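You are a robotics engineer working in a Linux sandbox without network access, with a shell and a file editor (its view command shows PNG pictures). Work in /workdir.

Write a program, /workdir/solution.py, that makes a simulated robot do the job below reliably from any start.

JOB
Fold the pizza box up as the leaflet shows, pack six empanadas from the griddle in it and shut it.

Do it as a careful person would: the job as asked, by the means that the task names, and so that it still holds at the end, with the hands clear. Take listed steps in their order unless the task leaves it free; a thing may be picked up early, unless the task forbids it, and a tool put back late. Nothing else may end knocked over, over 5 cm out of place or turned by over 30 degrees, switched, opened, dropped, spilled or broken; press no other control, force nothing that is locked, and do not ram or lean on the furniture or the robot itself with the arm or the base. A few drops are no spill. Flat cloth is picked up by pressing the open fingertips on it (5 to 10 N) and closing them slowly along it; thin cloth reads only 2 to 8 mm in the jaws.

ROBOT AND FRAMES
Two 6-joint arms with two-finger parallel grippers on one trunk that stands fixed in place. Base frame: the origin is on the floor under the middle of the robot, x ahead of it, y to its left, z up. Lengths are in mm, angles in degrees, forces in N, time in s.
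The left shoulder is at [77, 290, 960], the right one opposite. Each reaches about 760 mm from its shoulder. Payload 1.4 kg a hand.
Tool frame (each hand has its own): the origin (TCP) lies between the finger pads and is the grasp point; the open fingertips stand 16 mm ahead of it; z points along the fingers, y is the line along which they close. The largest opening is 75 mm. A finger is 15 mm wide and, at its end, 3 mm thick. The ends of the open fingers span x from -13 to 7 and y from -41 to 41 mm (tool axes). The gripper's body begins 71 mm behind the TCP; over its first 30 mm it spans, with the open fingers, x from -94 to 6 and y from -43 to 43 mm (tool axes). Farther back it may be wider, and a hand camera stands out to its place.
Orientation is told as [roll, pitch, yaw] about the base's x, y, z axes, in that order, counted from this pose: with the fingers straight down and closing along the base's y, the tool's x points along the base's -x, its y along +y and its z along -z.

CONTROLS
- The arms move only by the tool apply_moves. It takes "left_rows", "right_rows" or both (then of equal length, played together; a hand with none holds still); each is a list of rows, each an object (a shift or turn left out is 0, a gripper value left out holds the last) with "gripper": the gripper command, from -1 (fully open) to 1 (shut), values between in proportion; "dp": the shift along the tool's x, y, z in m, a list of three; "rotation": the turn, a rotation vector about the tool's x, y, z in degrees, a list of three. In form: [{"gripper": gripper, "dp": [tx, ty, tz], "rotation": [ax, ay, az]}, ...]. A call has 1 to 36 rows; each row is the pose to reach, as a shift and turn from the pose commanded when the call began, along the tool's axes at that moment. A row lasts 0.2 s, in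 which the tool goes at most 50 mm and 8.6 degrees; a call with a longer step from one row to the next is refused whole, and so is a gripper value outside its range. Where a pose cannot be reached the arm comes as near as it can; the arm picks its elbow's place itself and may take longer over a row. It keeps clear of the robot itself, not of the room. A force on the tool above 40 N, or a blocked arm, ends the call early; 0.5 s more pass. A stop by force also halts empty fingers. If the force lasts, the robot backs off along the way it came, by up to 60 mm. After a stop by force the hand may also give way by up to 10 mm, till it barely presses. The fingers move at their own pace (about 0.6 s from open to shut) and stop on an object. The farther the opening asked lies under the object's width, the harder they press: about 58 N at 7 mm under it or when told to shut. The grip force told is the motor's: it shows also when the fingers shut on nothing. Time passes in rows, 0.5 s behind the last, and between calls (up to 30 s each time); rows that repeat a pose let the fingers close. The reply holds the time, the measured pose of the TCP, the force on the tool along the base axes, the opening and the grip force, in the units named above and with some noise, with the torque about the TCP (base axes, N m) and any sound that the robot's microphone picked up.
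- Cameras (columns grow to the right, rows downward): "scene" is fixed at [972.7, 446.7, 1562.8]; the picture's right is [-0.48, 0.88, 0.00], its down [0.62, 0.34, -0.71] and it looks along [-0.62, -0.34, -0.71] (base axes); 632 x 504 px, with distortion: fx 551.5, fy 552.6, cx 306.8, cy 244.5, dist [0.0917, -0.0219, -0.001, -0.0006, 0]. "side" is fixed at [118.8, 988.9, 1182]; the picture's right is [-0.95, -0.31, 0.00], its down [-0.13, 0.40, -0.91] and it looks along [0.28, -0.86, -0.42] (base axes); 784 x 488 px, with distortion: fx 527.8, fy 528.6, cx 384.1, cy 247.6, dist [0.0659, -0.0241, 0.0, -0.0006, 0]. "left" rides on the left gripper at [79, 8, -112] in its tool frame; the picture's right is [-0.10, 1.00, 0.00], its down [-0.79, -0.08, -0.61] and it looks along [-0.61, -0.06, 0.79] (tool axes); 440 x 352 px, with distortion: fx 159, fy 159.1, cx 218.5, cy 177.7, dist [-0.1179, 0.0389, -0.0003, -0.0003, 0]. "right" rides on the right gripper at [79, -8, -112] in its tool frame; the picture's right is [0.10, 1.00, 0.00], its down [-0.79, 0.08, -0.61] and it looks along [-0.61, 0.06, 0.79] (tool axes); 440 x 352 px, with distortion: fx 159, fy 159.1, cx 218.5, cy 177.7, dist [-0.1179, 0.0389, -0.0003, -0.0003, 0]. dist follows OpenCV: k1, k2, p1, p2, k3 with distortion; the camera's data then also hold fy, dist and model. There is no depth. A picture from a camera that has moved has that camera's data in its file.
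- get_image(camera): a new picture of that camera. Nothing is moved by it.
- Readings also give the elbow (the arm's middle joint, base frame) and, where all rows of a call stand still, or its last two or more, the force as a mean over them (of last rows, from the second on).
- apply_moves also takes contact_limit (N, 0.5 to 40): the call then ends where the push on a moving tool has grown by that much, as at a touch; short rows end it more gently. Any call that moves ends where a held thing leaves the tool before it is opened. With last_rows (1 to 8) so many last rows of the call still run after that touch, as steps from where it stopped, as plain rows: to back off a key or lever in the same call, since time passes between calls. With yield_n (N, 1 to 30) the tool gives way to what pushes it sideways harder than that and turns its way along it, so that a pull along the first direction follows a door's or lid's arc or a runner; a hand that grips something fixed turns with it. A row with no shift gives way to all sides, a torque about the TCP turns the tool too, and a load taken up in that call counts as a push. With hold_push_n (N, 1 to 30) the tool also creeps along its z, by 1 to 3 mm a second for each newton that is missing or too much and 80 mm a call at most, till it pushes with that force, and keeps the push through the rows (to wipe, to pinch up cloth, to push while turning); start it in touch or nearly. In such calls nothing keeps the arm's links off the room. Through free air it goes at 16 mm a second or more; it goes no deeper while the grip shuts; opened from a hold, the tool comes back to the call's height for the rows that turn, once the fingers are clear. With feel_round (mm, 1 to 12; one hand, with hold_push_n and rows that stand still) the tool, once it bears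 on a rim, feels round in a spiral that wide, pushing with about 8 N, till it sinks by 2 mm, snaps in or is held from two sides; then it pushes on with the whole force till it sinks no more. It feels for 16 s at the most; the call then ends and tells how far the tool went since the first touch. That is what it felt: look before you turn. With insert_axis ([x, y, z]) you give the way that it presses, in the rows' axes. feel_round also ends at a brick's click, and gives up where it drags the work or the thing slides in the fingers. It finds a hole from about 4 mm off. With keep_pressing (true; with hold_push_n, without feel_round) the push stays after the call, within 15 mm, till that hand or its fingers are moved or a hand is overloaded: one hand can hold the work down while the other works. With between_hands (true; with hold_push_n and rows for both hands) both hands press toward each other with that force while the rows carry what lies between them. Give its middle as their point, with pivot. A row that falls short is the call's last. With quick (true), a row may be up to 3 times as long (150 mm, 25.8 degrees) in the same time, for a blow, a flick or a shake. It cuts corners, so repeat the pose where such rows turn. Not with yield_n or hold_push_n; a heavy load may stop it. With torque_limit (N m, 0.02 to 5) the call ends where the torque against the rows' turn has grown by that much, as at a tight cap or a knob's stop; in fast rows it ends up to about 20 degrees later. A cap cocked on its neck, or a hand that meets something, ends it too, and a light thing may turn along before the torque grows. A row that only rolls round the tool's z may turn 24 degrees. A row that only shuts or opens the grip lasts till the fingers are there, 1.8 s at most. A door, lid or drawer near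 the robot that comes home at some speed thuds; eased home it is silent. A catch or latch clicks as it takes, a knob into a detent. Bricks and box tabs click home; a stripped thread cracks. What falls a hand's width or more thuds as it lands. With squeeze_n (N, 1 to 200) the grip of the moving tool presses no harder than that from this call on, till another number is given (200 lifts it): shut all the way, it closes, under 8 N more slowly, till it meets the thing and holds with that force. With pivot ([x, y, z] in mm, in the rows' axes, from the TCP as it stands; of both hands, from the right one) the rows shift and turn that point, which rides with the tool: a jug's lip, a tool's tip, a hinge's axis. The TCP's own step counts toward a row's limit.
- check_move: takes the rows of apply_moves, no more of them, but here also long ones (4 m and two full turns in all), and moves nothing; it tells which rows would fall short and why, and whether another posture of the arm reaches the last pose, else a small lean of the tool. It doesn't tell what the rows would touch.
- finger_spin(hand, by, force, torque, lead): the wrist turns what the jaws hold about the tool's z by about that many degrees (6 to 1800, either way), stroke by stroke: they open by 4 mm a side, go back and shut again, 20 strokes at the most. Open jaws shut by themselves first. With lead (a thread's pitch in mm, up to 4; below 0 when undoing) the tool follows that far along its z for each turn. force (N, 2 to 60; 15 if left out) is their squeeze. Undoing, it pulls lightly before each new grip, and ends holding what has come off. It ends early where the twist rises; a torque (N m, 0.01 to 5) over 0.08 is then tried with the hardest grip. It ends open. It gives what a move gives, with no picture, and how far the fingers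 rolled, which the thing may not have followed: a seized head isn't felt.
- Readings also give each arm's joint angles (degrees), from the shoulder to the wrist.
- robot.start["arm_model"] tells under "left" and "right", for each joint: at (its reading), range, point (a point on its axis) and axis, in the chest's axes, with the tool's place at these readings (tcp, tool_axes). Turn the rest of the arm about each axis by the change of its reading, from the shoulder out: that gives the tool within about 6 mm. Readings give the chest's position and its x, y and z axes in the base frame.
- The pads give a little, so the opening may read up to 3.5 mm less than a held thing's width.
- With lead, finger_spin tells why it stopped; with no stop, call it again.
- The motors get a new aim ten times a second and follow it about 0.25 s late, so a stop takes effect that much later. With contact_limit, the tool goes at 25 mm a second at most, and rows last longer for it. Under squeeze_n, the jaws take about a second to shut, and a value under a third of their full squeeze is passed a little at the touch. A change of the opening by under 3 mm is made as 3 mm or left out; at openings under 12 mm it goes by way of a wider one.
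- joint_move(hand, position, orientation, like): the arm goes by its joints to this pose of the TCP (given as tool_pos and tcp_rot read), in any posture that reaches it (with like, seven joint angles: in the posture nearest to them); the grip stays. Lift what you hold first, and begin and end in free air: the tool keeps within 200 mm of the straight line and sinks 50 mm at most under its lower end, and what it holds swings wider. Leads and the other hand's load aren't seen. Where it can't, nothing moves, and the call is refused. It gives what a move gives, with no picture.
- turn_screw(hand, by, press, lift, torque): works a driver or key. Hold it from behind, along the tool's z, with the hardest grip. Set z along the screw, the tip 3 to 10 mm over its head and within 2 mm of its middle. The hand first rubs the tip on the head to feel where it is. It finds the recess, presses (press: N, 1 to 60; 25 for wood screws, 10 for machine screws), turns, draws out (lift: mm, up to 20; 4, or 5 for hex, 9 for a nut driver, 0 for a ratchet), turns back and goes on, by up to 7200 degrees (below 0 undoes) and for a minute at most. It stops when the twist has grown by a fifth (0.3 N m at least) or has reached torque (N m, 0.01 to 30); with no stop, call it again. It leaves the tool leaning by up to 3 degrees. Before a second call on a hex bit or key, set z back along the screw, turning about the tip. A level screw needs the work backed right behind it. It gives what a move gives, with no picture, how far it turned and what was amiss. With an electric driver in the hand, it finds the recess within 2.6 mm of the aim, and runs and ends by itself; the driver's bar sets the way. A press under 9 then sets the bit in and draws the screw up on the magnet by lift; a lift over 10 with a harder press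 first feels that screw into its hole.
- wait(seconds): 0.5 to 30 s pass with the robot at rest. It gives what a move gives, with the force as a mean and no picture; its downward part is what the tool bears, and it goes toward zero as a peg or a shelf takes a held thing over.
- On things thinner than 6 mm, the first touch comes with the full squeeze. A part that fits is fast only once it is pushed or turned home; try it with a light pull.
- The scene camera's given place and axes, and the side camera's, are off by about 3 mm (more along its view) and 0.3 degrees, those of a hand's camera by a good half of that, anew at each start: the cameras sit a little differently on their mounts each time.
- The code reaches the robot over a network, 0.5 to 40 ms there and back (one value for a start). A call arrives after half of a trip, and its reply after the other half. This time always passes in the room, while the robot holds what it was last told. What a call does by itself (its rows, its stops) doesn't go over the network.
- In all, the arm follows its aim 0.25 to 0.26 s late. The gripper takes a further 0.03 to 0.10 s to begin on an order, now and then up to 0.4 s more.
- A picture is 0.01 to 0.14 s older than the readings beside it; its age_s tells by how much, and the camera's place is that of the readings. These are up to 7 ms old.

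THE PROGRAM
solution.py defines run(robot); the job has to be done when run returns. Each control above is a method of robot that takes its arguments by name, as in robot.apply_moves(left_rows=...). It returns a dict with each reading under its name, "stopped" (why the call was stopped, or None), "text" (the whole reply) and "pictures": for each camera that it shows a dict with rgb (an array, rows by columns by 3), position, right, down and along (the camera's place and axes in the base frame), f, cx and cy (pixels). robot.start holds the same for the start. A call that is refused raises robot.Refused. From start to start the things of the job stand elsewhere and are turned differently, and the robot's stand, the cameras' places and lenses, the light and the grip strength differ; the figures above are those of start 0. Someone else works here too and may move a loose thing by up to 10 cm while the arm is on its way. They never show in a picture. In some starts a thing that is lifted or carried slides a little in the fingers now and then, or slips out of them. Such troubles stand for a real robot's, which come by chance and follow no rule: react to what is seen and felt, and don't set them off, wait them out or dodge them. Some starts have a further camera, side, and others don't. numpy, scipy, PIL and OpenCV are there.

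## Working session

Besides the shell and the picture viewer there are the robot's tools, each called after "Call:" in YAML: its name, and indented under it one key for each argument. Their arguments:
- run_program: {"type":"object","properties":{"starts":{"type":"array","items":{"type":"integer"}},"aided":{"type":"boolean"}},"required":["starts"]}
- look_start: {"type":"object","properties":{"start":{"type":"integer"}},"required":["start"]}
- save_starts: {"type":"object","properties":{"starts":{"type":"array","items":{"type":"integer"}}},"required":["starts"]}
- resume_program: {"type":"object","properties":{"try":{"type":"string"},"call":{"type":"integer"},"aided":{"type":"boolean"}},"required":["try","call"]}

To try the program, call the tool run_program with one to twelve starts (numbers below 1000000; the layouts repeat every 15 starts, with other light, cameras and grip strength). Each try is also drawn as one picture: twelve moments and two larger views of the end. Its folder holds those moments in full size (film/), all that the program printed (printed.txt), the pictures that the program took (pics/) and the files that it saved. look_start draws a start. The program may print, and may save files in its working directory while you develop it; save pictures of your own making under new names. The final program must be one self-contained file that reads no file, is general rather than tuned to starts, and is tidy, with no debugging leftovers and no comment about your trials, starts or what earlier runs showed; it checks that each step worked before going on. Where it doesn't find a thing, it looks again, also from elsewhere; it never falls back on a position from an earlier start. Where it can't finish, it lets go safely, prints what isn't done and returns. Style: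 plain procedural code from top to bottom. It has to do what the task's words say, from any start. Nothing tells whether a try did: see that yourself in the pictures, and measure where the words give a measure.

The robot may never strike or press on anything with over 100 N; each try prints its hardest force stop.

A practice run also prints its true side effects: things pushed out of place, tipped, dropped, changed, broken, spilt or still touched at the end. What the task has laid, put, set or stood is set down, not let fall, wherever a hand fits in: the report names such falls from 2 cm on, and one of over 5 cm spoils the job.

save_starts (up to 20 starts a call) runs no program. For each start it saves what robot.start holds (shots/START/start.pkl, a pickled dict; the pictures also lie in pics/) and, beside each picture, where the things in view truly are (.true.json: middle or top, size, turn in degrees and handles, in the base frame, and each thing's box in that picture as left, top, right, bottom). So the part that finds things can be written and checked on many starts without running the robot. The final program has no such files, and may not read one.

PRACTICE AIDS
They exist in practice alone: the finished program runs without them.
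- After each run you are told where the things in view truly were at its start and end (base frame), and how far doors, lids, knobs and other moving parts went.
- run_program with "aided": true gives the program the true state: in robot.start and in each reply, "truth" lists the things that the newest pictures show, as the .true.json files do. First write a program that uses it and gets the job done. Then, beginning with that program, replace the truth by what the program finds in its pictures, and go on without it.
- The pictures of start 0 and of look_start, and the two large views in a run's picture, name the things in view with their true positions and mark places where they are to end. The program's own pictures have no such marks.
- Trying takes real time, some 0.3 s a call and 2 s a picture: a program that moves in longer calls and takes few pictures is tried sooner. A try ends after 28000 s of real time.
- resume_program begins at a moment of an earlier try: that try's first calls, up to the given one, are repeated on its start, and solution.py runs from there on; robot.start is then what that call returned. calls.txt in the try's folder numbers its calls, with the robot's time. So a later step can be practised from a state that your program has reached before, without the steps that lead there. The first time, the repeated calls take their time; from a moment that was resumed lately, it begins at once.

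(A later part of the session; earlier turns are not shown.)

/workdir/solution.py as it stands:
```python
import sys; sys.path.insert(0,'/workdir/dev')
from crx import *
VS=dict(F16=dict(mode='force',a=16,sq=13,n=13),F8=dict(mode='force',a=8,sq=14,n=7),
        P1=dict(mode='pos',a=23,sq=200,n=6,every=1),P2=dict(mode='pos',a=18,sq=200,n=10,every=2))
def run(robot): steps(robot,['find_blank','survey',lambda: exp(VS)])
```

```bash
cd /workdir; cat src/e_flaps.py; cat dev/crx.py
```

```text
# ---------------------------------------------------------------- sliding the box about

def back_off():
    """After a stop: let go with both hands and rise."""
    for hand in HANDS:
        for _ in range(3):
            take_aim(hand, *read_pose(hand))
            p, R = S['aim'][hand]
            ask = min(75, opening(hand) + 25) if opening(hand) > 1 else None
            rise = max(0, S['x'][2] + 110 - p[2]) * UP
            try:
                play({hand: [(p, R, ask)] * 3 + [(p + rise, R, ask)] * 2}, step=15)
                break
            except Trouble:
                continue


def best_place(ideal, spread, zone=()):
    """The pose nearest the ideal at which the box, and the hands' zone beside it, are clear of other things."""
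    points = np.vstack([to_box(outline_on_table())[:, :2], np.reshape(zone, (-1, 2))])
    poses = ideal + np.stack(np.meshgrid(np.arange(-70, 41, 3), np.arange(-40, 41, 8), np.arange(-8, 9, 2)), -1).reshape(-1, 3)
    c, s = cos(poses[:, 2:]), sin(poses[:, 2:])
    spots = np.stack([poses[:, :1] + c * points[:, 0] - s * points[:, 1],
                      poses[:, 1:2] + s * points[:, 0] + c * points[:, 1]], -1)
    crowded = np.maximum(0, 10 - on_map(S['space'], spots).min(1))
    return poses[((((poses - ideal) / spread) ** 2).sum(1) + (crowded / 2) ** 2).argmin()]


OVER_TRAY = [at((0, 60, 110), ori(-90), 40), at((0, 150, 115), ori(-90), 40)]


def shove(side, goal):
    """Take the box by a side wall (1: right, -1: left) and slide it to the goal."""
    shift, turn = to_box(vec(*goal[:2], S['x'][2])), goal[2] - S['x'][3]
    P, R = vec(side * HALF, 60, 28), ori(-90)
    Q, A = shift + rz(turn) @ P, rz(turn) @ R
    travel('left', at(P + 70 * UP, R, 56), squeeze_n=30)
    move('left', at(P, R, 56), *[at(P, R, 3, ask=0)] * 5, step=20)
    if not 1 < opening('left') < 8:
        raise Trouble('the side wall is not in the jaws')
    move('left', *[at(Q, A, 3, ask=0)] * 3, *[at(Q, A, 40)] * 3, at(Q + 75 * UP, A, 40), step=15, turn=3)
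    S['x'][[0, 1, 3]] = goal


def drag(goal):
    """Press the open fingers on the flat blank and draw it some way toward the goal."""
    shift, turn = to_box(vec(*goal[:2], S['x'][2])), goal[2] - S['x'][3]
    share = min(1, 90 / max(1, np.linalg.norm(shift)), 25 / max(1, abs(turn)))
    P = vec(0, 70, 3) + np.clip(to_box(vec(380, 250, S['x'][2])) - (0, 70, 0), (-60, -90, 0), (60, 90, 0))
    Q, R = share * shift + rz(share * turn) @ P, ori(-S['x'][3] - share * turn / 2)
    A, pull = rz(share * turn) @ R, 5 * unit(Q - P)
    travel('left', at(P + 70 * UP, R, 75))
    move('left', *landing(at(P, R, 75, push=6 * DOWN)), at(P, R, 75, push=12 * DOWN))
    move('left', at(P, R, 75, push=12 * DOWN + pull), at(Q, A, 75, push=12 * DOWN + pull), step=8, turn=2)
    Q = vec(*tip_of('left')[:2], 3)
    move('left', at(Q, A, 75, push=12 * DOWN), at(Q, A, 75), at(Q + 90 * UP, A, 75), step=15)
    S['x'][:2] += (box_frame()[1] @ (Q - rz(share * turn) @ P))[:2]
    S['x'][3] += share * turn


def bring_to(goal, slack=(10, 12, 3)):
    """Slide the box until it lies at the goal."""
    for attempt in range(8):
        sides = [s for s, name in ((1, 'right side'), (-1, 'left side')) if angle(name) > 55]
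        if (abs(S['x'][[0, 1, 3]] - goal) <= (slack if sides else (20, 40, 10))).all():
            return
        try:
            if sides:
                shove(min(sides, key=lambda s: abs(max(S['x'][0], goal[0]) + s * HALF - 420)), goal)
            else:
                drag(goal)
        except Trouble:
            back_off()
        look('left', OVER_TRAY, reach=45)
    raise Trouble('the box could not be slid to its place')


# ---------------------------------------------------------------- folding flaps up with the left hand

def flap(name, hinge, heading, length, view):
    """A flap, the spot of its crease where it is worked, and a place from which its corners show."""
    return dict(name=name, hinge=vec(*hinge, 0), out=rz(heading) @ vec(0, 1, 0), heading=heading,
                length=length, outer=-1 if heading > 0 else 1, view=vec(*view, 115))


SIDES = {1: flap('right side', (HALF, 40), -90, 51.8, (20, 150)),
         -1: flap('left side', (-HALF, 60), 90, 51.8, (-20, 150))}
WINGS = {1: flap('right lid wing', (97.1, 255), -90, 44, (15, 170)),
         -1: flap('left lid wing', (-97.1, 255), 90, 44, (-15, 170))}
LID_FLAP = flap('lid flap', (0, 346), 0, 44.3, (90, 260))


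def spot(f, out, z):
    return f['hinge'] + out * f['out'] + z * UP


def on_flap(f, fold, r):
    """The point of the flap's outer face that is r from the crease, at this fold."""
    return spot(f, r * cos(fold) + 1.5 * sin(fold), 1.5 + r * sin(fold) - 1.5 * cos(fold))


def rolled(f, roll):
    """Tool axes for the jaws across the crease, the hand leaning inward by roll."""
    return ori(f['heading'], roll) @ rz(90 - 90 * f['outer'])


def most_roll(f, wanted):
    for roll in range(int(wanted), 0, -2):
        if reaches('left', at(on_flap(f, 90 + roll, 20), rolled(f, roll), 3, f['outer']), spare=3):
            return roll
    return 0


def crack(f):
    """Pinch the flat flap between its edge and the panel behind its crease, and lever it up a little."""
    inner, out, length, fold = -f['outer'], f['out'], f['length'], angle(f['name'])
    edge = length * cos(fold)
    w = min(75, edge + 23)
    level = -atan(3, w)
    P, R = spot(f, edge + 7 - w, 3), rolled(f, level)
    travel('left', at(P + 67 * UP, rolled(f, 0), w, inner), squeeze_n=15)
    move('left', *landing(at(P, R, w, inner, push=3 * DOWN, other=3 * DOWN)))
    move('left', *[at(tip_of('left', inner), R, w - 8, inner, push=5 * DOWN, other=1.5 * DOWN - 1.5 * out)] * 3)
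    P = tip_of('left', inner)
    move('left', at(P, R, w - 8, inner, push=12 * DOWN, other=3 * DOWN - 2 * out),
         at(P, R, w - 8, inner, push=18 * DOWN, other=4 * DOWN - 3 * out),
         at(P, R, w - 9, inner, ask=0, push=18 * DOWN, other=4 * DOWN - 6 * out))
    P, behind, ways = tip_of('left', inner), opening('left') - edge, []
    for t in range(3, 40, 3):
        x, z = behind + length * cos(max(t, fold)), length * sin(t)
        R, P = rolled(f, level + atan(z, x)), P - .6 * out
        ways.append(at(P, R, np.hypot(x, z), inner, ask=0, push=18 * DOWN, other=-8 * out))
    move('left', *ways, turn=8.5)
    P = tip_of('left', inner)
    move('left', at(P, R, 75, inner, push=5 * DOWN), at(P - 8 * out + 6 * UP, rolled(f, 15), 75, inner),
         at(P - 8 * out + 67 * UP, rolled(f, 0), 75, inner), turn=8)


def raise_flap(f, goal, roll, seconds):
    """Shut the jaws on the lifted flap, which stands it up, slide the box to the goal and roll the flap inward."""
    outer, length, fold = f['outer'], f['length'], angle(f['name'])
    depth = min(26, length * sin(fold) - 1)

    def gripping(t):
        w = (depth * cos(t) + 3) / sin(t)
        return on_flap(f, t, length) - depth * UP, rolled(f, 0), w, outer, w - 3 if t < 89 else 0

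    P, R, w = gripping(fold)[:3]
    low, P, w = P[2] < 4, P + 8 * f['out'], min(75, w + 18)
    travel('left', at((*P[:2], 70), R, w, outer), squeeze_n=45)
    R = rolled(f, -2.3 * low)
    move('left', *landing(at(P, R, w, outer, push=low * 3 * DOWN)))
    ways = [at(*gripping(t), push=(5 if low else 2) * DOWN)
            for t in atan(depth, np.linspace(depth * cos(fold) / sin(fold), 0, 13))]
    heights = [way['tip'][2] for way in ways[:1] * 2 * int(low) + ways + ways[-1:] * 2]
    move('left', *[dict(way, tip=vec(*way['tip'][:2], z)) for way, z in zip(ways + ways[-1:] * 2, heights)])
    r = length - depth
    if opening('left') > 1.2:
        S['x'][:2] += (box_frame()[1] @ f['out'])[:2] * ((tip_of('left') - f['hinge']) @ f['out'])
        shift = np.array(goal) - S['x'][[0, 1, 3]]
        S['x'][[0, 1, 3]] += np.clip(shift, (-20, -20, -2), (20, 20, 2)) if depth < 16 else shift
        move('left', at(on_flap(f, 90, r), rolled(f, 0), 3, outer, 0, 2 * DOWN), step=12, turn=3)
    ways = [at(on_flap(f, 90 + a, r), rolled(f, a), 3, outer, 0, 3 * DOWN) for a in np.linspace(0, most_roll(f, roll), 9)]
    if roll:
        move('left', *ways[1:], turn=8)
    if seconds:
        dwell(seconds)
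    if roll:
        move('left', *ways[-2::-1], turn=8)
    move('left', *[at(spot(f, x, z), rolled(f, 0), 60) for x, z in ((10, r), (12, r), (20, 75))], step=20)


def squeeze(f, top):
    """Stand the inner fingertip on the panel and let the outer finger fold the flap far over."""
    inner, length, fold = -f['outer'], f['length'], angle(f['name'])
    P, most = spot(f, -min(50, 69 - length * cos(fold)), 3), min(32, most_roll(f, 36) - 4)
    R, ways = rolled(f, 5), []
    travel('left', at(P + 67 * UP, R, 75, inner), squeeze_n=14)
    move('left', *landing(at(P, R, 75, inner, push=6 * DOWN)), at(P, R, 75, inner, push=14 * DOWN))
    for t in np.linspace(fold, top, 16):
        pad, edge = (on_flap(f, t, r) - P for r in (35, length))
        roll = min(atan(pad[2], pad @ f['out']), most, max(0, t - 45) * .7)
        across = f['out'] * cos(roll) + UP * sin(roll)
        force = (UP * cos(t) - f['out'] * sin(t)) * 5 * min(1, (t - fold) / 30)
        ways.append(at(P, rolled(f, roll), min(75, max(pad @ across, edge @ across)), inner,
                       push=14 * DOWN - force * [1, 1, 0], other=force))
    move('left', *ways, turn=8.5)
    dwell(6)
    R = rolled(f, 20)
    move('left', *[dict(way, push=10 * DOWN, other=0 * UP) for way in ways[-2:4:-2]],
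         at(P, R, 75, inner, push=10 * DOWN), at(P, R, 75, inner), at(P + 75 * UP, rolled(f, 10), 75, inner), turn=8.5)


def look_at_flap(f, low=0, high=110):
    views = [at(f['view'], rolled(f, 0), 75), at(spot(f, 5, 75), rolled(f, 0), 75)]
    look('left', views, {f['name']: (low, high)}, 45)
    return angle(f['name'])


def workable(f):
    """Whether the left hand reaches this flap where the box lies, with room beyond its edge."""
    edge = S['x'][:3] + box_frame()[1] @ spot(f, f['length'] + 10, 0)
    return (edge[0] > 215 and S['x'][0] > max(285, S['near edge'] + 80) and on_map(S['space'], edge) > 12
            and reaches('left', at(spot(f, f['length'] + 8, 0), rolled(f, 0), 75, f['outer']), spare=22))


def place_for_flap(f):
    """A pose of the box at which this flap is within easy reach, on the table and in the clear."""
    zone = [spot(f, f['length'] + 15, 0)[:2] + (0, v) for v in (-40, 0, 40)]
    y = 207 if f['hinge'][1] < HALF else 75
    if f['out'][0] > -.5:
        return best_place(vec(385, y, 4), vec(20, 20, 4), zone)
    return best_place(vec(max(415, S['near edge'] + 160), y, 0), vec(10, 25, 3), zone)


def fold_flap(f, enough, roll, top):
    """Work a flap up till it stays at this angle at least."""
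    squeezes = moves = 0
    for attempt in range(24):
        fold = look_at_flap(f)
        if fold >= enough - 2 * squeezes:
            return
        try:
            if not workable(f) and moves <= attempt / 3:
                moves += 1
                bring_to(place_for_flap(f))
            elif fold < 9:
                crack(f)
            elif fold < 28:
                raise_flap(f, place_for_flap(f), 0, 0)
            elif fold < 62:
                raise_flap(f, place_for_flap(f), roll, 7)
            else:
                squeezes += 1
                squeeze(f, top)
        except Trouble:
            back_off()
    raise Trouble('the %s does not stay up' % f['name'])


def fold_sides():
    first = 1 if workable(SIDES[1]) or not workable(SIDES[-1]) else -1
    for side in (first, -first):
        if side != first:
            bring_to(place_for_flap(SIDES[side]), (15, 40, 6))
        fold_flap(SIDES[side], 76 - 2 * side, 48, 160)
from w import *
def crack2(f,V):
    plog('== crack',f['name'],V)
    inner, out, length, fold = -f['outer'], f['out'], f['length'], angle(f['name'])
    edge = length * cos(fold); D=V.get('D',18); bias=V.get('bias',3)
    w = min(75, edge + 7+V['a'])
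    level = -atan(3, w)
    P, R = spot(f, edge + 7 - w, 3), rolled(f, level)
    travel('left', at(P + 67 * UP, rolled(f, 0), w, inner), squeeze_n=V['sq'])
    move('left', *landing(at(P, R, w, inner, push=3 * DOWN, other=3 * DOWN)))
    P = tip_of('left', inner); ways=[]
    if V['mode']=='force':
        move('left', at(P, R, w, inner, push=10 * DOWN, other=3 * DOWN - 1 * out), at(P, R, w, inner, push=D * DOWN, other=3 * DOWN - 2 * out),
             at(P, R, w - 7, inner, ask=0, push=D * DOWN, other=3 * DOWN - bias * out))
        P, behind = tip_of('left', inner), opening('left') - edge
        for t in np.linspace(0,39,V['n']+1)[1:]:
            x, z = behind + length * cos(max(t, fold)), length * sin(t)
            R = rolled(f, level + atan(z, x))
            ways.append(at(P, R, np.hypot(x, z), inner, ask=0, push=D * DOWN, other=-bias * out))
    else:
        E=spot(f,edge,3); w=edge+V['a']-1
        move('left', *[at(P, R, w, inner, push=5 * DOWN, other=2 * DOWN - 1.5 * out)] * 3)
        P = tip_of('left', inner)
        ways=[at(P, R, w, inner, push=d * DOWN, other=4 * DOWN - bias * out) for d in(11,D,D)]; a0=w-edge; ask=w
        ways.append(dict(ways[-1],ask=w-3.2)); ask-=3.2
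        for i,t in enumerate(np.linspace(0,39,V['n']+1)[1:]):
            if i%V['every']==V['every']-1: ask-=3.1
            tt=max(t,fold); a=np.sqrt((ask+1.5)**2-(length*sin(t))**2)-length*cos(tt)
            x, z = a + length * cos(tt), length * sin(t)
            R = rolled(f, level + atan(z, x))
            ways.append(at(P+(a0-a)*out*V.get('follow',.8), R, ask+1.5, inner, ask=ask, push=D * DOWN, other=-bias * out))
    move('left', *ways, turn=8.5)
    P=tip_of('left',inner)
    move('left', at(P, R, 75, inner, push=5 * DOWN), at(P - 8 * out + 6 * UP, rolled(f, 15), 75, inner),
         at(P - 8 * out + 67 * UP, rolled(f, 0), 75, inner), turn=8)
def exp(VS,flaps=None):
    bring_to(vec(400,170,2)) if abs(S['x'][0]-400)>20 or abs(S['x'][3])>12 else None
    k=int(S['x'][0]*1000)
    for i,f in enumerate(flaps or (SIDES[1],SIDES[-1],WINGS[1],WINGS[-1],LID_FLAP)):
        key=list(VS)[(k+i)%len(VS)]; res=[]; n=SHORT[f['name']]
        look_at_flap(f); x0=S['x'][0]
        for _ in range(3):
            try: crack2(f,VS[key])
            except Trouble as e: plog('!!',e); back_off(); res.append('!')
            look_at_flap(f); dwell(.5); res.append(D['truth'][n])
            if res[-1]>=12: break
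        plog('RES',key,n,*res,'x %.0f>%.0f'%(x0,S['x'][0]))
```

```bash
cd /workdir; cat src/a_model.py; cat src/d_survey.py
```

```text
"""Fold a flat pizza box, pack six empanadas from the griddle in it and shut it.

Lengths are in mm, angles in degrees, forces in N. The box frame has its origin on the table under
the middle of the box's base, u toward its right side, v toward its lid and z up.
"""
import re

import cv2
import numpy as np
from scipy.spatial.transform import Rotation

S = {}  # the robot, its last reply, the hands' aims and all that has been estimated


class Trouble(Exception):
    """A move or a step did not go as planned."""


# ---------------------------------------------------------------- geometry

UP = np.array([0., 0., 1.])
DOWN = -UP
FINGERS_DOWN = np.diag([-1., 1., -1.])


def sin(a):
    return np.sin(np.radians(a))


def cos(a):
    return np.cos(np.radians(a))


def atan(y, x):
    return np.degrees(np.arctan2(y, x))


def vec(*a):
    return np.array(a, float)


def unit(a):
    return a / np.maximum(np.linalg.norm(a, axis=-1, keepdims=True), 1e-9)


def rx(a):
    return np.array([[1, 0, 0], [0, cos(a), -sin(a)], [0, sin(a), cos(a)]])


def ry(a):
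    return np.array([[cos(a), 0, sin(a)], [0, 1, 0], [-sin(a), 0, cos(a)]])


def rz(a):
    return np.array([[cos(a), -sin(a), 0], [sin(a), cos(a), 0], [0, 0, 1]])


def turned(rotvec):
    return Rotation.from_rotvec(rotvec, degrees=True).as_matrix()


def turn_of(R):
    return Rotation.from_matrix(R).as_rotvec(degrees=True)


def ori(heading=0, roll=0, pitch=0):
    """Tool axes: fingers down, pitched in the pads' plane, rolled across it, then headed."""
    return rz(heading) @ rx(roll) @ ry(pitch) @ FINGERS_DOWN


# ---------------------------------------------------------------- the arms

HANDS = ('left', 'right')
SIGN = {'left': -1, 'right': 1}
SHOULDER = {'left': vec(60, 300, 960), 'right': vec(60, -300, 960)}
UPPER_ARM, FOREARM, WRIST_TO_TCP = 264, 252.2, vec(44, 0, 166.3)
LOW, HIGH = vec(-148, -88, 25, -88, 2, -118), vec(173, 118, 175, 88, 178, 118)
SPRING = np.radians(vec(80, 80, 80, 10, 10, 10))  # N m a degree
MOST_LAG = 11  # a joint that lags much more counts as blocked
TIP = 16       # from the TCP to the fingertips


def links(hand, q):
    """The TCP, the tool's axes, and a point and the axis of each joint."""
    m = SIGN[hand]
    A = rz(m * q[0])
    shoulder = SHOULDER[hand] + 20 * A[:, 0]
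    elbow = shoulder + UPPER_ARM * (A @ ry(q[1]))[:, 2]
    wrist = elbow + FOREARM * (A @ ry(q[1] + q[2] - 13.75))[:, 2]
    B = A @ ry(q[1] + q[2] + q[3])
    knuckle = wrist + 74 * B[:, 2]
    R = B @ rx(m * (q[4] - 90)) @ rz(m * q[5])
    points = np.array([SHOULDER[hand], shoulder, elbow, wrist, knuckle, knuckle])
    axes = np.array([m * UP, A[:, 1], A[:, 1], A[:, 1], m * B[:, 0], m * R[:, 2]])
    return knuckle + R @ WRIST_TO_TCP, R, points, axes


def forward(hand, q):
    return links(hand, q)[:2]


def inverse(hand, p, R):
    m = SIGN[hand]
    d = p - R @ WRIST_TO_TCP - SHOULDER[hand]
    azimuth = atan(d[1], d[0])
    L = rz(-azimuth) @ R
    side = -np.degrees(np.arcsin(np.clip(L[1, 2], -1, 1)))
    dip = atan(L[0, 2], L[2, 2]) % 360
    rest = (ry(dip) @ rx(side)).T @ L
    r, z = np.hypot(d[0], d[1]) - 20 - 74 * sin(dip), d[2] - 74 * cos(dip)
    bend = (r * r + z * z - UPPER_ARM ** 2 - FOREARM ** 2) / (2 * UPPER_ARM * FOREARM)
    bend = np.degrees(np.arccos(np.clip(bend, -1, 1)))
    lift = atan(r, z) - atan(FOREARM * sin(bend), UPPER_ARM + FOREARM * cos(bend))
    return vec(m * azimuth, lift, bend + 13.75, dip - lift - bend - 13.75, 90 + m * side,
               m * atan(rest[1, 0], rest[0, 0]))


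def room(q):
    """Degrees left to the nearest joint limit."""
    return min((q - LOW).min(), (HIGH - q).min())


def lag_for(hand, q, force, torque):
    """How far the soft joints must be driven past q to bear on something like this."""
    p, _, points, axes = links(hand, q)
    return (np.cross(axes, (p - points) / 1000) @ force + axes @ torque) / SPRING


# ---------------------------------------------------------------- the box

def rectangle(u0, u1, v0, v1):
    return [(u0, v0), (u1, v0), (u1, v1), (u0, v1)]


def mirrored(outline, su, sv=1):
    return [(su * u, sv * v) for u, v in outline]


HALF, WALL, LID_LENGTH, CARD = 101.5, 52.5, 192, 3
EAR = [(104.5, 98.2), (151.5, 98.2), (151.5, 138), (141.5, 158.5), (104.5, 158.5)]
WING = [(97.1, 157), (113.6, 166.6), (125, 178), (133, 190), (141, 207), (141, 324), (97.1, 342)]
SIDE = rectangle(HALF, 153.3, -98.2, 98.2)
PANELS = {  # parent, a point and the axis of the crease, outline in the flat blank
    'base': (None, (0, 0), (1, 0), rectangle(-HALF, HALF, -HALF, HALF)),
    'left side': ('base', (-HALF, 0), (0, 1), mirrored(SIDE, -1)),
    'right side': ('base', (HALF, 0), (0, -1), SIDE),
    'left front ear': ('left side', (-128, -98.2), (-1, 0), mirrored(EAR, -1, -1)),
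    'right front ear': ('right side', (128, -98.2), (-1, 0), mirrored(EAR, 1, -1)),
    'left back ear': ('left side', (-128, 98.2), (1, 0), mirrored(EAR, -1)),
    'right back ear': ('right side', (128, 98.2), (1, 0), EAR),
    'front wall': ('base', (0, -HALF), (-1, 0), rectangle(-102.7, 102.7, -152.7, -HALF)),
    'wall top': ('front wall', (0, -152.7), (-1, 0), rectangle(-99.5, 99.5, -159.3, -152.7)),
    'inner wall': ('wall top', (0, -159.3), (-1, 0),
                   [(-96.5, -209.5), (96.5, -209.5), (99, -159.3), (-99, -159.3)]),
    'back wall': ('base', (0, HALF), (1, 0), rectangle(-HALF, HALF, HALF, 154)),
    'lid': ('back wall', (0, 154), (1, 0), rectangle(-97.1, 97.1, 154, 346)),
    'left lid wing': ('lid', (-97.1, 250), (0, 1), mirrored(WING, -1)),
    'right lid wing': ('lid', (97.1, 250), (0, -1), WING),
    'lid flap': ('lid', (0, 346), (1, 0), [(-93, 346), (93, 346), (81, 390.3), (-81, 390.3)]),
}
NAMES = list(PANELS)
CREASES = NAMES[1:]


def carried_by(name):
    """This panel and all that hang on it."""
    return [name] + [n for child in CREASES if PANELS[child][0] == name for n in carried_by(child)]


def crease_along(name, a, b):
    """The crease of this panel, or of a child of it, on which the line a-b lies."""
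    for crease in CREASES:
        parent, point, axis, _ = PANELS[crease]
        normal = vec(-axis[1], axis[0])
        if name in (crease, parent) and max(abs((a - point) @ normal), abs((b - point) @ normal)) < .5:
            return crease
    return None


def slab_and_rim(name):
    """A panel's bounding planes, which of them are white, and points on the rims of its faces."""
    corners = np.array(PANELS[name][3], float)
    planes, white, rim = [[0, 0, 1, CARD / 2], [0, 0, -1, CARD / 2]], [True, True], []
    for a, b in zip(corners, np.roll(corners, -1, 0)):
        length, t = np.linalg.norm(b - a), unit(b - a)
        n = vec(t[1], -t[0]) * np.sign(vec(t[1], -t[0]) @ (a - corners.mean(0)))
        crease = crease_along(name, a, b)
        planes.append([*n, 0, n @ a])
        white.append(crease is not None)
        for s in np.linspace(4, length - 4, int(length / 6.5)) if length > 12 else ():
            p = a + s * t
            if not (p[1] < -209 and 36 < abs(p[0]) < 76):  # the tabs stand out here
                rim += [[*p, z, *t, 0, NAMES.index(name), NAMES.index(crease or 'base')]
                        for z in (CARD / 2, -CARD / 2)]
    return np.array(planes), np.array(white), np.array(rim)


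SLABS = {name: slab_and_rim(name) for name in NAMES}
RIM = np.vstack([SLABS[name][2] for name in NAMES])



# ---------------------------------------------------------------- looking

def note_clear_table(shot):
    """Count for each spot of the table how often it was seen, and how often as bare wood."""
    brown, shown = from_above(shot, 'brown', 0)
    eye = camera_of(shot, S['x'])[0]
    shown &= np.linalg.norm(GRID - eye[:2], axis=-1) < 1.5 * (eye[2] - S['x'][2])
    card = np.zeros(MAP_SIZE, np.uint8)
    for name, (R, t) in panel_frames(S['x']).items():
        corners = np.c_[PANELS[name][3], np.zeros(len(PANELS[name][3]))] @ R.T + t
        cv2.fillConvexPoly(card, np.rint((corners[:, 1::-1] - MAP_CORNER[::-1]) / CELL).astype(np.int32), 1)
    S['seen'] += shown
    S['bare'] += shown & ((brown > .36) | (cv2.dilate(card, np.ones((5, 5))) > 0))


def find_blank():
    """Search the first pictures for the flat blank, and look again if they don't show it."""
    shots = [shot_of(name, picture) for name, picture in S['reply']['pictures'].items()]
    S['fixed'] = [shot['name'] for shot in shots if shot['name'] not in HANDS]
    for attempt in range(3):
        fixed = [shot for shot in shots if shot['name'] in S['fixed']]
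        believe(slice(0, 4), (420, 150, ROUGH_TABLE, 0), SPREAD[:4])
        search_pose(fixed + shots[-1:] * (attempt > 0), NAMES, 240, 90, 12)
        search_pose(fixed, NAMES, 16, 5, 4)
        found, of = np.sum([fit(shot) for shot in fixed], 0)
        if found > max(120, .45 * of):
            for shot in shots:
                if shot['name'] in HANDS:
                    fit(shot)
                note_clear_table(shot)
            S['near edge'] = outline_on_table()[:, 0].min()
            return
        travel('left', in_room((300, 200 + 150 * attempt, ROUGH_TABLE + 280), ori(), 75))
        shots = [snap(name) for name in S['fixed'] + ['left']]
    raise Trouble('the flat box was not found')


def outline_on_table():
    frames, panel = panel_frames(S['x']), RIM[::6, 6].astype(int)
    return np.array([frames[NAMES[k]][0] @ p + frames[NAMES[k]][1] for k, p in zip(panel, RIM[::6, :3])])


def recognise(shots, loose, reach):
    """Find the box within reach of where it is believed, and each loose crease within its range."""
    x, cov = S['x'].copy(), S['cov'].copy()
    for name in CREASES:
        cov[CREASE[name], CREASE[name]] += 4 ** 2 if angle(name) > 4 else .2 ** 2
    S['cov'] = cov.copy()
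    firm = [name for name in NAMES if not any(name in carried_by(crease) for crease in loose)]
    if reach > 50:
        search_pose(shots, firm, reach, 36, 10)
    search_pose(shots, firm, min(reach, 50), min(reach, 50) / 4, 4)
    for shot in shots:
        fit(shot, firm)
    for name, (low, high) in loose.items():
        later = list(loose)[list(loose).index(name) + 1:]
        search_crease(shots, name, low, high,
                      [n for n in carried_by(name) if not any(n in carried_by(crease) for crease in later)])
    guess, index = S['x'], [0, 1, 3] + [CREASE[name] for name in loose]
    S['x'], S['cov'] = x.copy(), cov.copy()
    believe(index, guess[index], [3, 3, 1] + [3] * len(loose))
    found, of = np.sum([fit(shot) for shot in shots], 0)
    if found > max(60, .68 * of):
        return True
    S['x'], S['cov'] = x, cov
    return False


def look(hand, views, loose={}, reach=30):
    """Look at the box from these places. If it is not where it was, look from higher up and search."""
    shots = []
    for view in views:
        if reaches(hand, view):
            travel(hand, view)
            shots.append(snap(hand))
    if shots and recognise(shots, loose, reach):
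        return
    for attempt in range(2):
        p, R = read_pose(hand)
        above = in_room((min(p[0], 400), p[1], max(p[2], S['x'][2] + 170 + 40 * attempt)), R)
        if reaches(hand, above):
            travel(hand, above)
        shots = shots[-2:] + [snap(name) for name in [hand] + S['fixed']]
        if recognise(shots[-1 - len(S['fixed']):], loose, 130) or recognise(shots, loose, 130):
            return
    raise Trouble('the box was lost from sight')


def view_of(target, R, w=None):
    """A place from which the hand's camera has this point in the middle of its free view."""
    return at(np.array(target) + R @ vec(-15, 0, -75), R, w)


def calibrate(hand, views):
    """Look at the box from many postures, so that the arm's errors become known."""
    good = 0
    for view in views:
        if reaches(hand, view):
            travel(hand, view)
            shot = snap(hand)
            found, of = fit(shot)
            if found < .5 * of:
                look(hand, [view])
            elif hand == 'left':
                note_clear_table(shot)
            good += found > max(40, .6 * of)
    if good < 4:
        raise Trouble('the %s hand does not see the box well' % hand)


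def views_over_blank():
    c, B = box_frame()
    for v, z, heading, roll, pitch in (
            (0, 150, 0, 0, 0), (-120, 100, 0, 0, -20), (-60, 100, -55, 0, -20), (-130, 110, -90, 0, 0),
            (40, 100, -90, 25, -5), (100, 100, -90, -25, 0), (260, 90, -80, 0, -5), (330, 110, -30, 0, -25),
            (350, 100, 0, 35, -20), (270, 100, 0, -35, -15), (330, 110, 60, 0, 0), (130, 100, 55, 0, -15),
            (130, 90, 0, 0, 0)):
        p = c + B @ vec(0, v, z)
        yield in_room((np.clip(p[0] + 40 * cos(heading) - 20, 330, 430), p[1], p[2]), ori(heading, roll, pitch), 75)


def views_from_front():
    for tip, R in (((0, -200, 160), ori(0, 0, -15)), ((-40, -160, 120), ori(-30, 0, -15)),
                   ((20, -140, 110), ori(0, 40, -28)), ((20, -120, 120), ori(0, 0, -30)),
                   ((0, -100, 120), ori(50, 0, -35)), ((-50, -130, 110), ori(90, 15, -20)),
                   ((-40, -170, 130), ori(90, -15, 0)), ((0, -260, 110), ori(20, -10, -10)),
                   ((90, -280, 110), ori(0, 15, -30)), ((-20, -300, 110), ori(10, 25, 0))):
        yield at(tip, R, 75)


def survey():
    """Learn the left arm's errors, and how far each spot of the table is from the leaflet and the griddle."""
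    park('right')
    calibrate('left', views_over_blank())
    taken = (S['bare'] < .3 * S['seen']) & ((GRID[..., 0] > 470) | ((GRID[..., 1] < 0) & (GRID[..., 0] > 320)))
    taken = cv2.morphologyEx(taken.astype(np.uint8), cv2.MORPH_OPEN, np.ones((5, 5)))
    taken = cv2.morphologyEx(taken, cv2.MORPH_CLOSE, np.ones((9, 9)))
    S['space'] = CELL * (cv2.distanceTransform(1 - taken, cv2.DIST_L2, 5) - cv2.distanceTransform(taken, cv2.DIST_L2, 5))
```

```bash
cd /workdir; cat src/b_sight.py; cat dev/w.py
```

```text
# ---------------------------------------------------------------- what is estimated
# One Kalman filter holds the box's pose, its creases' angles, the arms' errors and the errors of
# the cameras' mounts. Every picture of the box improves all of them.

def layout():
    """Each part's slice of the state, and the spread of all before anything is seen."""
    arm = [2] * 6 + [.1, .1, .8, .8] + [4] * 3 + [.5] * 3 + [1.3] * 3 + [.2] * 3
    parts = {'box': [8, 8, 8, 1.5], 'creases': [.2] * len(CREASES), 'left': arm, 'right': arm,
             'scene': [3] * 3 + [.3] * 3, 'side': [3] * 3 + [.3] * 3,
             'shake': [.6] * 3 + [.15] * 3 + [.3]}
    ends = np.cumsum([len(part) for part in parts.values()])
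    slices = {name: slice(end - len(parts[name]), end) for name, end in zip(parts, ends)}
    return slices, np.concatenate(list(parts.values()))


PART, SPREAD = layout()
CREASE = {name: PART['creases'].start + i for i, name in enumerate(CREASES)}
ROUGH_TABLE = 740


def angle(name):
    return S['x'][CREASE[name]]


def box_frame(x=None):
    x = S['x'] if x is None else x
    return x[:3], rz(x[3])


def to_box(p):
    c, R = box_frame()
    return (p - c) @ R


def believe(index, value, spread):
    """Forget what was known of these entries of the state and start from this."""
    index = np.arange(len(SPREAD))[index]
    S['x'][index] = value
    S['cov'][index, :] = S['cov'][:, index] = 0
    S['cov'][index, index] = np.square(spread)


def true_pose(hand, p, R, x=None):
    """Where the tool is when it reads p, R: from the joints' offsets, their sag and the arm's seat."""
    e = (S['x'] if x is None else x)[PART[hand]]
    q = inverse(hand, p, R)
    _, _, points, axes = links(hand, q)
    middles = np.vstack([(points[1:4] + points[2:5]) / 2, points[4] + 70 * R[:, 2]])
    weights = np.outer(vec(1.3, 1, .8, .9) * 9.81e-3, DOWN)
    loads = [np.cross(middles[k:] - points[k + 1], weights[k:]).sum(0) @ axes[k + 1] for k in range(4)]
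    p, R = forward(hand, q + e[:6] + np.r_[0, loads * e[6:10], 0])
    seat = turned(e[13:16])
    return seat @ (p - SHOULDER[hand]) + SHOULDER[hand] + e[10:13], seat @ R


def reading_for(hand, p, R):
    """What the tool must read to be truly at p, R."""
    a, A = p, R
    for _ in range(3):
        b, B = true_pose(hand, a, A)
        a, A = a + p - b, R @ B.T @ A
    return a, A


def read_pose(hand):
    reply = S['reply']
    R = Rotation.from_euler('xyz', reply[hand + '_tcp_rot'], degrees=True).as_matrix() @ FINGERS_DOWN
    return np.array(reply[hand + '_tool_pos'], float), R


def opening(hand):
    return S['reply'][hand + '_gripper_width']


def tip_of(hand, finger=0):
    """A fingertip (1 or -1), or the middle between both, in the box frame."""
    p, R = true_pose(hand, *read_pose(hand))
    return to_box(p + R @ [0, finger * opening(hand) / 2, TIP])


def panel_frames(x):
    """For each panel, the turn and shift that take it from the flat blank to where it is."""
    c, R = box_frame(x)
    frames = {'base': (R, c + UP * CARD / 2)}
    for name in CREASES:
        parent, point, axis, _ = PANELS[name]
        fold, p = turned(vec(*axis, 0) * x[CREASE[name]]), vec(*point, 0)
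        R, t = frames[parent]
        frames[name] = (R @ fold, t + R @ (p - fold @ p))
    return frames


# ---------------------------------------------------------------- pictures

def shot_of(name, picture):
    """A picture, with how white and how brown its pixels are and where the own hand hides the view."""
    rgb = picture['rgb'].astype(np.float32)
    shot = dict(name=name, picture=picture, rgb=rgb, white=rgb[..., 2] - .4 * rgb[..., 0],
                brown=1 - (rgb[..., 2] + 8) / (rgb[..., 0] + 8), clear=np.ones(rgb.shape[:2], np.float32))
    u, _, vt = np.linalg.svd(np.c_[picture['right'], picture['down'], picture['along']])
    shot['told'] = (np.array(picture['position'], float), u @ vt)
    if name in HANDS:
        p, R = shot['tool'] = read_pose(name)
        w = opening(name) / 2
        outline = [(x, s * y, z) for s in (-1, 1) for x, y, z in
                   ((10, w + 7, 20), (-10, w + 7, 20), (10, w + 32, -55), (10, 50, -60), (10, 60, -100), (0, 45, -140))]
        pixels, _ = project(shot, shot['told'], p + np.array(outline) @ R.T)
        cv2.fillConvexPoly(shot['clear'], cv2.convexHull(np.clip(pixels, -999, 999).astype(np.int32)), 0)
    shot['clear'][:3] = shot['clear'][-3:] = shot['clear'][:, :3] = shot['clear'][:, -3:] = 0
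    return shot


def snap(name):
    return shot_of(name, S['robot'].get_image(camera=name)['pictures'][name])


def camera_of(shot, x):
    """The camera's true place and axes."""
    name, (c, A) = shot['name'], shot['told']
    e = x[PART[name]][-6:]
    if name in HANDS:
        (p0, R0), (p, R) = shot['tool'], true_pose(name, *shot['tool'], x)
        c, A = p + R @ (R0.T @ (c - p0) + e[:3]), R @ turned(e[3:]) @ R0.T @ A
    else:
        c, A = c + e[:3], turned(e[3:]) @ A
    shake = x[PART['shake']]
    return c + shake[:3], turned(shake[3:6]) @ A


def project(shot, camera, points):
    """Pixels of these points, and which of them lie before the lens."""
    picture = shot['picture']
    d = (points - camera[0]) @ camera[1]
    depth = np.maximum(d[..., 2], 1)
    x, y = d[..., 0] / depth, d[..., 1] / depth
    ahead = x * x + y * y < 4.8
    r2 = np.minimum(x * x + y * y, 4.8)
    k1, k2, p1, p2, k3 = picture.get('dist', [0] * 5)
    k = 1 + r2 * (k1 + r2 * (k2 + r2 * k3))
    column = picture['f'] * (x * k + 2 * p1 * x * y + p2 * (r2 + 2 * x * x)) + picture['cx']
    row = picture.get('fy', picture['f']) * (y * k + p1 * (r2 + 2 * y * y) + 2 * p2 * x * y) + picture['cy']
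    return np.stack([column, row], -1), ahead & (d[..., 2] > 1)


def lookup(image, pixels):
    grid = np.clip(pixels, -9, 9999).astype(np.float32)
    if grid.size == 0:
        return np.zeros(grid.shape[:-1])
    if grid.ndim == 2:
        return cv2.remap(image, grid[None], None, cv2.INTER_LINEAR)[0]
    return cv2.remap(image, grid, None, cv2.INTER_LINEAR)


def cast(frames, eye, rays):
    """How far each ray gets, whether it ends on white card, and on which panel and plane."""
    reach, white, struck = np.full(len(rays), 1e9), np.zeros(len(rays), bool), np.full((len(rays), 2), -1)
    for index, name in enumerate(NAMES):
        (R, t), (planes, whites, _) = frames[name], SLABS[name]
        normals = planes[:, :3] @ R.T
        slope = rays @ normals.T
        way = (planes[:, 3] - normals @ (eye - t)) / np.where(abs(slope) < 1e-9, 1e-9, slope)
        entries = np.where(slope < 0, way, -1e9)
        plane, entry = entries.argmax(1), entries.max(1)
        hit = (entry < np.where(slope < 0, 1e9, way).min(1)) & (entry > 0) & (entry < reach)
        reach[hit], white[hit] = entry[hit], whites[plane[hit]]
        struck[hit, 0], struck[hit, 1] = index, plane[hit]
    return reach, white, struck


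def outline_in(shot, x, panels, camera=None):
    """Rim points where the picture should show white card beside a cut edge or the table."""
    camera, frames = camera or camera_of(shot, x), panel_frames(x)
    crease = RIM[:, 7].astype(int)
    bent = (crease == 0) | (x[PART['creases']][crease - 1] > 25)
    rim = RIM[bent & np.isin(RIM[:, 6], [NAMES.index(name) for name in panels])]
    panel = rim[:, 6].astype(int)
    R, t = (np.array([frames[name][k] for name in NAMES])[panel] for k in (0, 1))
    points, along = np.einsum('nij,nj->ni', R, rim[:, :3]) + t, np.einsum('nij,nj->ni', R, rim[:, 3:6])
    pixels, ahead = project(shot, camera, points)
    keep = ahead & (lookup(shot['clear'], pixels) > .9)
    rim, panel, points, along, pixels = rim[keep], panel[keep], points[keep], along[keep], pixels[keep]
    distance = np.linalg.norm(points - camera[0], axis=1)
    ray = unit(points - camera[0])
    across = unit(np.cross(along, ray))
    beside = across * .8 / shot['picture']['f']
    reach, white, struck = cast(frames, camera[0], np.vstack([ray, ray + beside, ray - beside]))
    n = len(points)
    plus, minus = white[n:2 * n], white[2 * n:]
    face = np.where(plus[:, None], struck[n:2 * n], struck[2 * n:])
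    far_rim = (face[:, 0] == panel) & (face[:, 1] == (rim[:, 2] > 0))
    keep = (reach[:n] > distance - 1.5) & (plus != minus) & ~far_rim & (abs((ray * along).sum(1)) < .96)
    across = np.where(plus[:, None], -across, across)
    tangent = unit(project(shot, camera, points + along)[0] - pixels)
    normal = np.c_[-tangent[:, 1], tangent[:, 0]]
    normal *= np.sign(((project(shot, camera, points + across)[0] - pixels) * normal).sum(1))[:, None]
    return dict(points=points[keep], along=along[keep], across=across[keep], pixels=pixels[keep],
                normal=normal[keep], panel=panel[keep])


def edges_near(shot, seen, span):
    """For each point: the offset of the best step from white to brown within span, and its height."""
    offsets = np.arange(-span - 3, span + 3.01, .5)
    grid = seen['pixels'][:, None] + seen['normal'][:, None] * offsets[:, None]
    white, brown, clear = (lookup(shot[key], grid) for key in ('white', 'brown', 'clear'))
    step = white[:, 4:-8] - white[:, 8:-4]
    browner = np.maximum(brown[:, 8:-4], brown[:, 11:-1]) - brown[:, 1:-11]
    score = np.where((browner > .07) & (clear[:, 6:-6] > .9), step, 0) * (1 - .4 * (offsets[6:-6] / span) ** 2)
    k = np.clip(score.argmax(1), 1, step.shape[1] - 2)
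    rows = np.arange(len(k))
    before, peak, after = step[rows, k - 1], step[rows, k], step[rows, k + 1]
    fine = np.clip(.5 * (before - after) / np.minimum(before - 2 * peak + after, -1e-6), -1, 1)
    found = (score[rows, k] > 0) & (peak >= before) & (peak >= after)
    return offsets[6:-6][k] + .5 * fine, np.where(found, peak, 0)


def sensitivity(shot, x, seen):
    """How far each point moves along its normal in the picture for each entry of the state."""
    camera, frames, points = camera_of(shot, x), panel_frames(x), seen['points']
    g = np.stack([((project(shot, camera, points + d)[0] - seen['pixels']) * seen['normal']).sum(1)
                  for d in np.eye(3) * .1], 1) / .1
    H = np.zeros((len(points), len(x)))
    H[:, :3], H[:, 3] = g, np.radians((g * np.cross(UP, points - x[:3])).sum(1))
    for name in CREASES:
        (R, t), (_, point, axis, _) = frames[name], PANELS[name]
        moved = np.isin(seen['panel'], [NAMES.index(n) for n in carried_by(name)])
        swing = np.cross(R @ vec(*axis, 0), points - t - R @ vec(*point, 0))
        H[:, CREASE[name]] = moved * np.radians((g * swing).sum(1))
    by_camera = -np.c_[g, np.radians(np.cross(points - camera[0], g))]
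    for i in range(PART[shot['name']].start, PART[shot['name']].stop):
        c, A = camera_of(shot, x + .01 * np.eye(len(x))[i])
        H[:, i] = by_camera @ np.r_[c - camera[0], turn_of(A @ camera[1].T)] / .01
    H[:, PART['shake']] = np.c_[by_camera, np.ones(len(points))]
    return H


def fit(shot, panels=NAMES):
    """Improve the state by one picture. Returns how many rim points were found, and of how many."""
    believe(PART['shake'], 0, SPREAD[PART['shake']])
    prior, information = S['x'].copy(), np.linalg.inv(S['cov'])
    x, cov, span = prior, S['cov'], None
    for settled in range(-6, 2):
        seen = outline_in(shot, x, panels)
        if len(seen['points']) < 8:
            return 0, 0
        H = sensitivity(shot, x, seen)
        if span is None:
            span = np.clip(2.5 * np.percentile(np.sqrt(((H @ cov) * H).sum(1)), 80), 3, 26).round()
        offset, height = edges_near(shot, seen, span)
        weight, change, scale = (height > 10) / .8 ** 2, np.zeros(len(x)), max(.6, span / 6)
        miss = offset + .3 - x[-1]
        for softer in (3, 2, 1, 1):
            W = weight / (1 + ((miss - H @ change) / (softer * scale)) ** 2) / max(1, scale) ** 2
            cov = np.linalg.inv(information + H.T @ (W[:, None] * H))
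            change = cov @ (H.T @ (W * miss) - information @ (x - prior))
        x = x + change
        found = (height > 10) & (abs(miss - H @ change) < 1.2)
        if span == 3 and abs(H @ change).max() < 1:
            break
        span = max(3, round(span * .6))
    hidden = ~found & (lookup(shot['rgb'][..., 0], seen['pixels'] - 3 * seen['normal']) < 55)
    found, of = int(found.sum()), int((~hidden).sum())
    if found >= .4 * of:
        S['x'], S['cov'] = x, cov
    believe(PART['shake'], 0, SPREAD[PART['shake']])
    return found, of


# ---------------------------------------------------------------- the table from above

CELL, MAP_CORNER, MAP_SIZE = 2.5, vec(40, -620), (380, 560)
GRID = np.stack(np.meshgrid(*(MAP_CORNER[k] + CELL * np.arange(MAP_SIZE[k]) for k in (0, 1)), indexing='ij'), -1)


def from_above(shot, key, height):
    """A picture's layer laid on the level plane at this height over the table, and where it shows that."""
    points = np.dstack([GRID, np.full(MAP_SIZE, S['x'][2] + height)])
    pixels, ahead = project(shot, camera_of(shot, S['x']), points)
    return lookup(shot[key], pixels), ahead & (lookup(shot['clear'], pixels) > .9)


def on_map(image, points):
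    cells = np.rint((points[..., :2] - MAP_CORNER) / CELL).astype(int)
    return image[np.clip(cells[..., 0], 0, MAP_SIZE[0] - 1), np.clip(cells[..., 1], 0, MAP_SIZE[1] - 1)]


def search_pose(shots, panels, reach, swing, step):
    """Try the box all over this range of places and turns, and believe the best."""
    x = S['x']
    line = np.arange(-reach, reach + .1, step)
    shifts = np.stack(np.meshgrid(line, line), -1).reshape(-1, 1, 2).astype(np.float32)
    turns = np.arange(-swing, swing + .1, step / 4)
    score = np.zeros((len(turns), len(shifts)))
    for shot in shots:
        white, shown = from_above(shot, 'white', CARD)
        white = cv2.GaussianBlur(np.clip(white, 0, 70), None, .5 * step / CELL)
        white[~shown] = np.nan
        eye = camera_of(shot, x)[0]
        seen = outline_in(shot, x, panels)
        level = np.flatnonzero(abs(seen['along'][:, 2]) < .3)
        level = level[::1 + len(level) // 110]
        if len(level) == 0:
            continue
        points, out = seen['points'][level], np.cross(UP, seen['along'][level])
        out *= np.sign(((project(shot, (eye, camera_of(shot, x)[1]), points + out)[0] - seen['pixels'][level])
                        * seen['normal'][level]).sum(1))[:, None]
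        parallax = ((eye[2] - x[2] - CARD) / np.maximum(eye[2] - points[:, 2], 20))[:, None]
        for i, turn in enumerate(turns):
            centred = (points - x[:3]) @ rz(turn).T + x[:3] - eye
            spots = eye[:2] + (centred[:, :2] + shifts) * parallax
            aside = step * (out @ rz(turn).T)[:, :2]
            drop = on_map(white, spots - aside) - on_map(white, spots + aside)
            score[i] += np.nansum(np.clip(drop, -20, 40) - 6, 1)
    score -= 40 * (np.linalg.norm(shifts[:, 0], axis=1) / reach + abs(turns)[:, None] / swing)
    i, k = np.unravel_index(score.argmax(), score.shape)
    believe([0, 1, 3], np.r_[x[:2] + shifts[k, 0], x[3] + turns[i]], [step * .6, step * .6, step / 6])


def search_crease(shots, name, low, high, panels):
    """Try a crease at every angle of this range, and believe the best."""
    x, cameras = S['x'].copy(), [camera_of(shot, S['x']) for shot in shots]
    angles, scores = np.arange(low, high + .1, 2.5), []
    for a in angles:
        x[CREASE[name]], score = a, 0
        for shot, camera in zip(shots, cameras):
            seen = outline_in(shot, x, panels, camera)
            if len(seen['points']):
                offset, height = edges_near(shot, seen, 3)
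                score += (np.clip(height / 25, 0, 1) * np.exp(-(offset / 2) ** 2) - .3).sum()
        scores.append(score)
    believe(CREASE[name], angles[np.argmax(scores)], 3)
    return max(scores)

"dev wrapper: logging against the truth, saved shots, checkpoints"
import sys,os,time,pickle,copy,traceback; sys.path[:0]=['/workdir']
import numpy as np, main
from main import *
np.set_printoptions(precision=1,suppress=True,linewidth=220)
LOG=open('log.txt','w',buffering=1); T0=time.time(); D=dict(n=0,truth={},prev={},shots=[],emp=[],grid=None)
def plog(*a): print(*a,file=LOG)
SHORT={'left side':'LS','right side':'RS','left front ear':'LFE','right front ear':'RFE','left back ear':'LBE','right back ear':'RBE','front wall':'FW','wall top':'WT','inner wall':'IW','back wall':'BW','lid':'LID','left lid wing':'LW','right lid wing':'RW','lid flap':'LF'}
def absorb(r):
    T=r.get('truth')
    if not T: return
    D['T']=T
    for t in T:
        if t['name']=='pizza box': D['truth']['box']=(*[round(a) for a in t['centre']],round(t['yaw']),round(t['tilt']))
        elif 'now' in t and t['name'][10:] in SHORT: D['truth'][SHORT[t['name'][10:]]]=int(round(t['now']))
def changes():
    s=' '.join('%s=%s'%(k,str(v).replace(' ','')) for k,v in D['truth'].items() if D['prev'].get(k,0)!=v); D['prev'].update(D['truth']); return s
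class Spy:
    def __init__(s,r): s.r=r; s.start=r.start; s.Refused=r.Refused
    def __getattr__(s,k):
        def f(**a):
            D['n']+=1; r=getattr(s.r,k)(**a); absorb(r)
            if k=='get_image': D['last']=D['n']; return r
            who=[fr.name for fr in traceback.extract_stack() if fr.filename.endswith(('main.py','solution.py','crx.py')) and fr.name not in('play','move','call','press_on','dwell','run')]
            line=[fr.lineno for fr in traceback.extract_stack() if fr.filename.endswith(('main.py','solution.py','crx.py')) and fr.name not in('play','move','call','press_on','dwell','travel')]
            old=S['reply']; S['reply']=r; t='%d %s:%s '%(D['n'],'/'.join(who[-2:]),line[-1] if line else '')
            for h in HANDS:
                if h+'_rows' in a:
                    q=inverse(h,*read_pose(h)); p,R,P,A=links(h,q); J=np.c_[np.cross(A,(p-P)/1000),A]
                    F=np.linalg.solve(J,SPRING*(inverse(h,*S['aim'][h])-q))[:3]@box_frame()[1]; I=lambda x:str(np.round(x).astype(int).tolist()).replace(' ','')
                    t+='%s%s%s F%s w%.0f/%.0f '%(h[0],I(tip_of(h,-1)),I(tip_of(h,1)) if opening(h)>4 else '',I(F),opening(h),r[h+'_grasp_force'])
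            S['reply']=old
            extra=[l.replace('approached as far as the arm can','')[:150] for l in r['text'].split('\n') if l and not l.startswith(('stops so far','clock','left_','right_','chest','left joints','right joints'))]
            plog(('.' if 'travel' in who and not extra else '')+t+changes(),*extra); return r
        return f
def keep(): return {k:copy.deepcopy(v) for k,v in S.items() if k not in('robot','reply')}
def lean(r): return {k:v for k,v in r.items() if k not in('pictures','arm_model')}
_snap=main.snap
def snap(name):
    s=_snap(name); s['n']=D['last']
    D['shots'].append(dict(n=D['last'],name=name,pic={k:v for k,v in s['picture'].items() if k!='rgb'},reply=lean(S['reply']),x=S['x'].copy(),cov=S['cov'].astype(np.float64),truth=dict(D['truth']),T=D.get('T')))
    return s
main.snap=snap
_fit=main.fit
def fit(shot,*a,**k):
    r=_fit(shot,*a,**k); plog('.  fit',shot['name'],shot.get('n'),'%d/%d'%tuple(r),S['x'][:4]); return r
main.fit=fit
def report(tag=''):
    b=D['truth'].get('box'); x=S['x']
    plog('>> %s t%.0f/%.0f'%(tag,S['reply']['clock'],time.time()-T0),'box %.0f,%.0f,%.0f'%tuple(x[[0,1,3]]),'err',np.round(x[[0,1,3]]-np.array(b)[[0,1,3]]) if b else None,
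         ' '.join('%s %.0f(%s)'%(SHORT[n],angle(n),D['truth'].get(SHORT[n])) for n in CREASES if abs(angle(n)-D['truth'].get(SHORT[n],0))>3),changes())
def wrap(name,after=None):
    f=getattr(main,name)
    def g(*a,**k):
        if after is None: plog('==',name,*[x for x in a if isinstance(x,(str,int,float)) or (isinstance(x,np.ndarray) and x.size<4)],*[x['name'] for x in a if isinstance(x,dict) and 'name' in x],k or '')
        try: r=f(*a,**k)
        except Trouble as e: plog('!!',name,str(e)[:100]); raise
        if after: report('%s%s'%(name,'' if r is None or isinstance(r,(list,dict)) else ' -> %s'%(r,)))
        return r
    setattr(main,name,g)
for n in('look','calibrate','find_blank'):
    if hasattr(main,n): wrap(n,True)
for n in getattr(main,'__dict__').copy():
    if n in 'drag bring_to crack raise_flap squeeze shove fold_ear sweep_ear hold nudge_left_side crease_front roll_front lock_front seat_tabs pack_one lift_lid raise_lid tuck back_off'.split(): wrap(n)
def mark(name):
    plog('MARK',name,D['n']); pickle.dump(dict(S=keep(),D={k:D[k] for k in('n','truth','prev')}),open('mark_%s.pkl'%name,'wb'))
def start(robot,resume=None):
    main.begin(Spy(robot)); absorb(robot.start)
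    if resume:
        import glob
        d=pickle.load(open(glob.glob('/workdir/runs/%s*/mark_%s.pkl'%tuple(resume))[0],'rb')); S.update(d['S']); D.update(d['D'])
def finish():
    pickle.dump(D['shots'],open('shots.pkl','wb')); pickle.dump(keep(),open('state.pkl','wb')); report('END')
def steps(robot,names,resume=None):
    start(robot,resume)
    try:
        for n in names:
            (getattr(main,n) if isinstance(n,str) else n)()
            if isinstance(n,str): mark(n)
    except Exception as e:
        plog('!!!!',traceback.format_exc()[-600:] if not isinstance(e,Trouble) else e); print('FAILED',str(e)[:100])
    finish()
```

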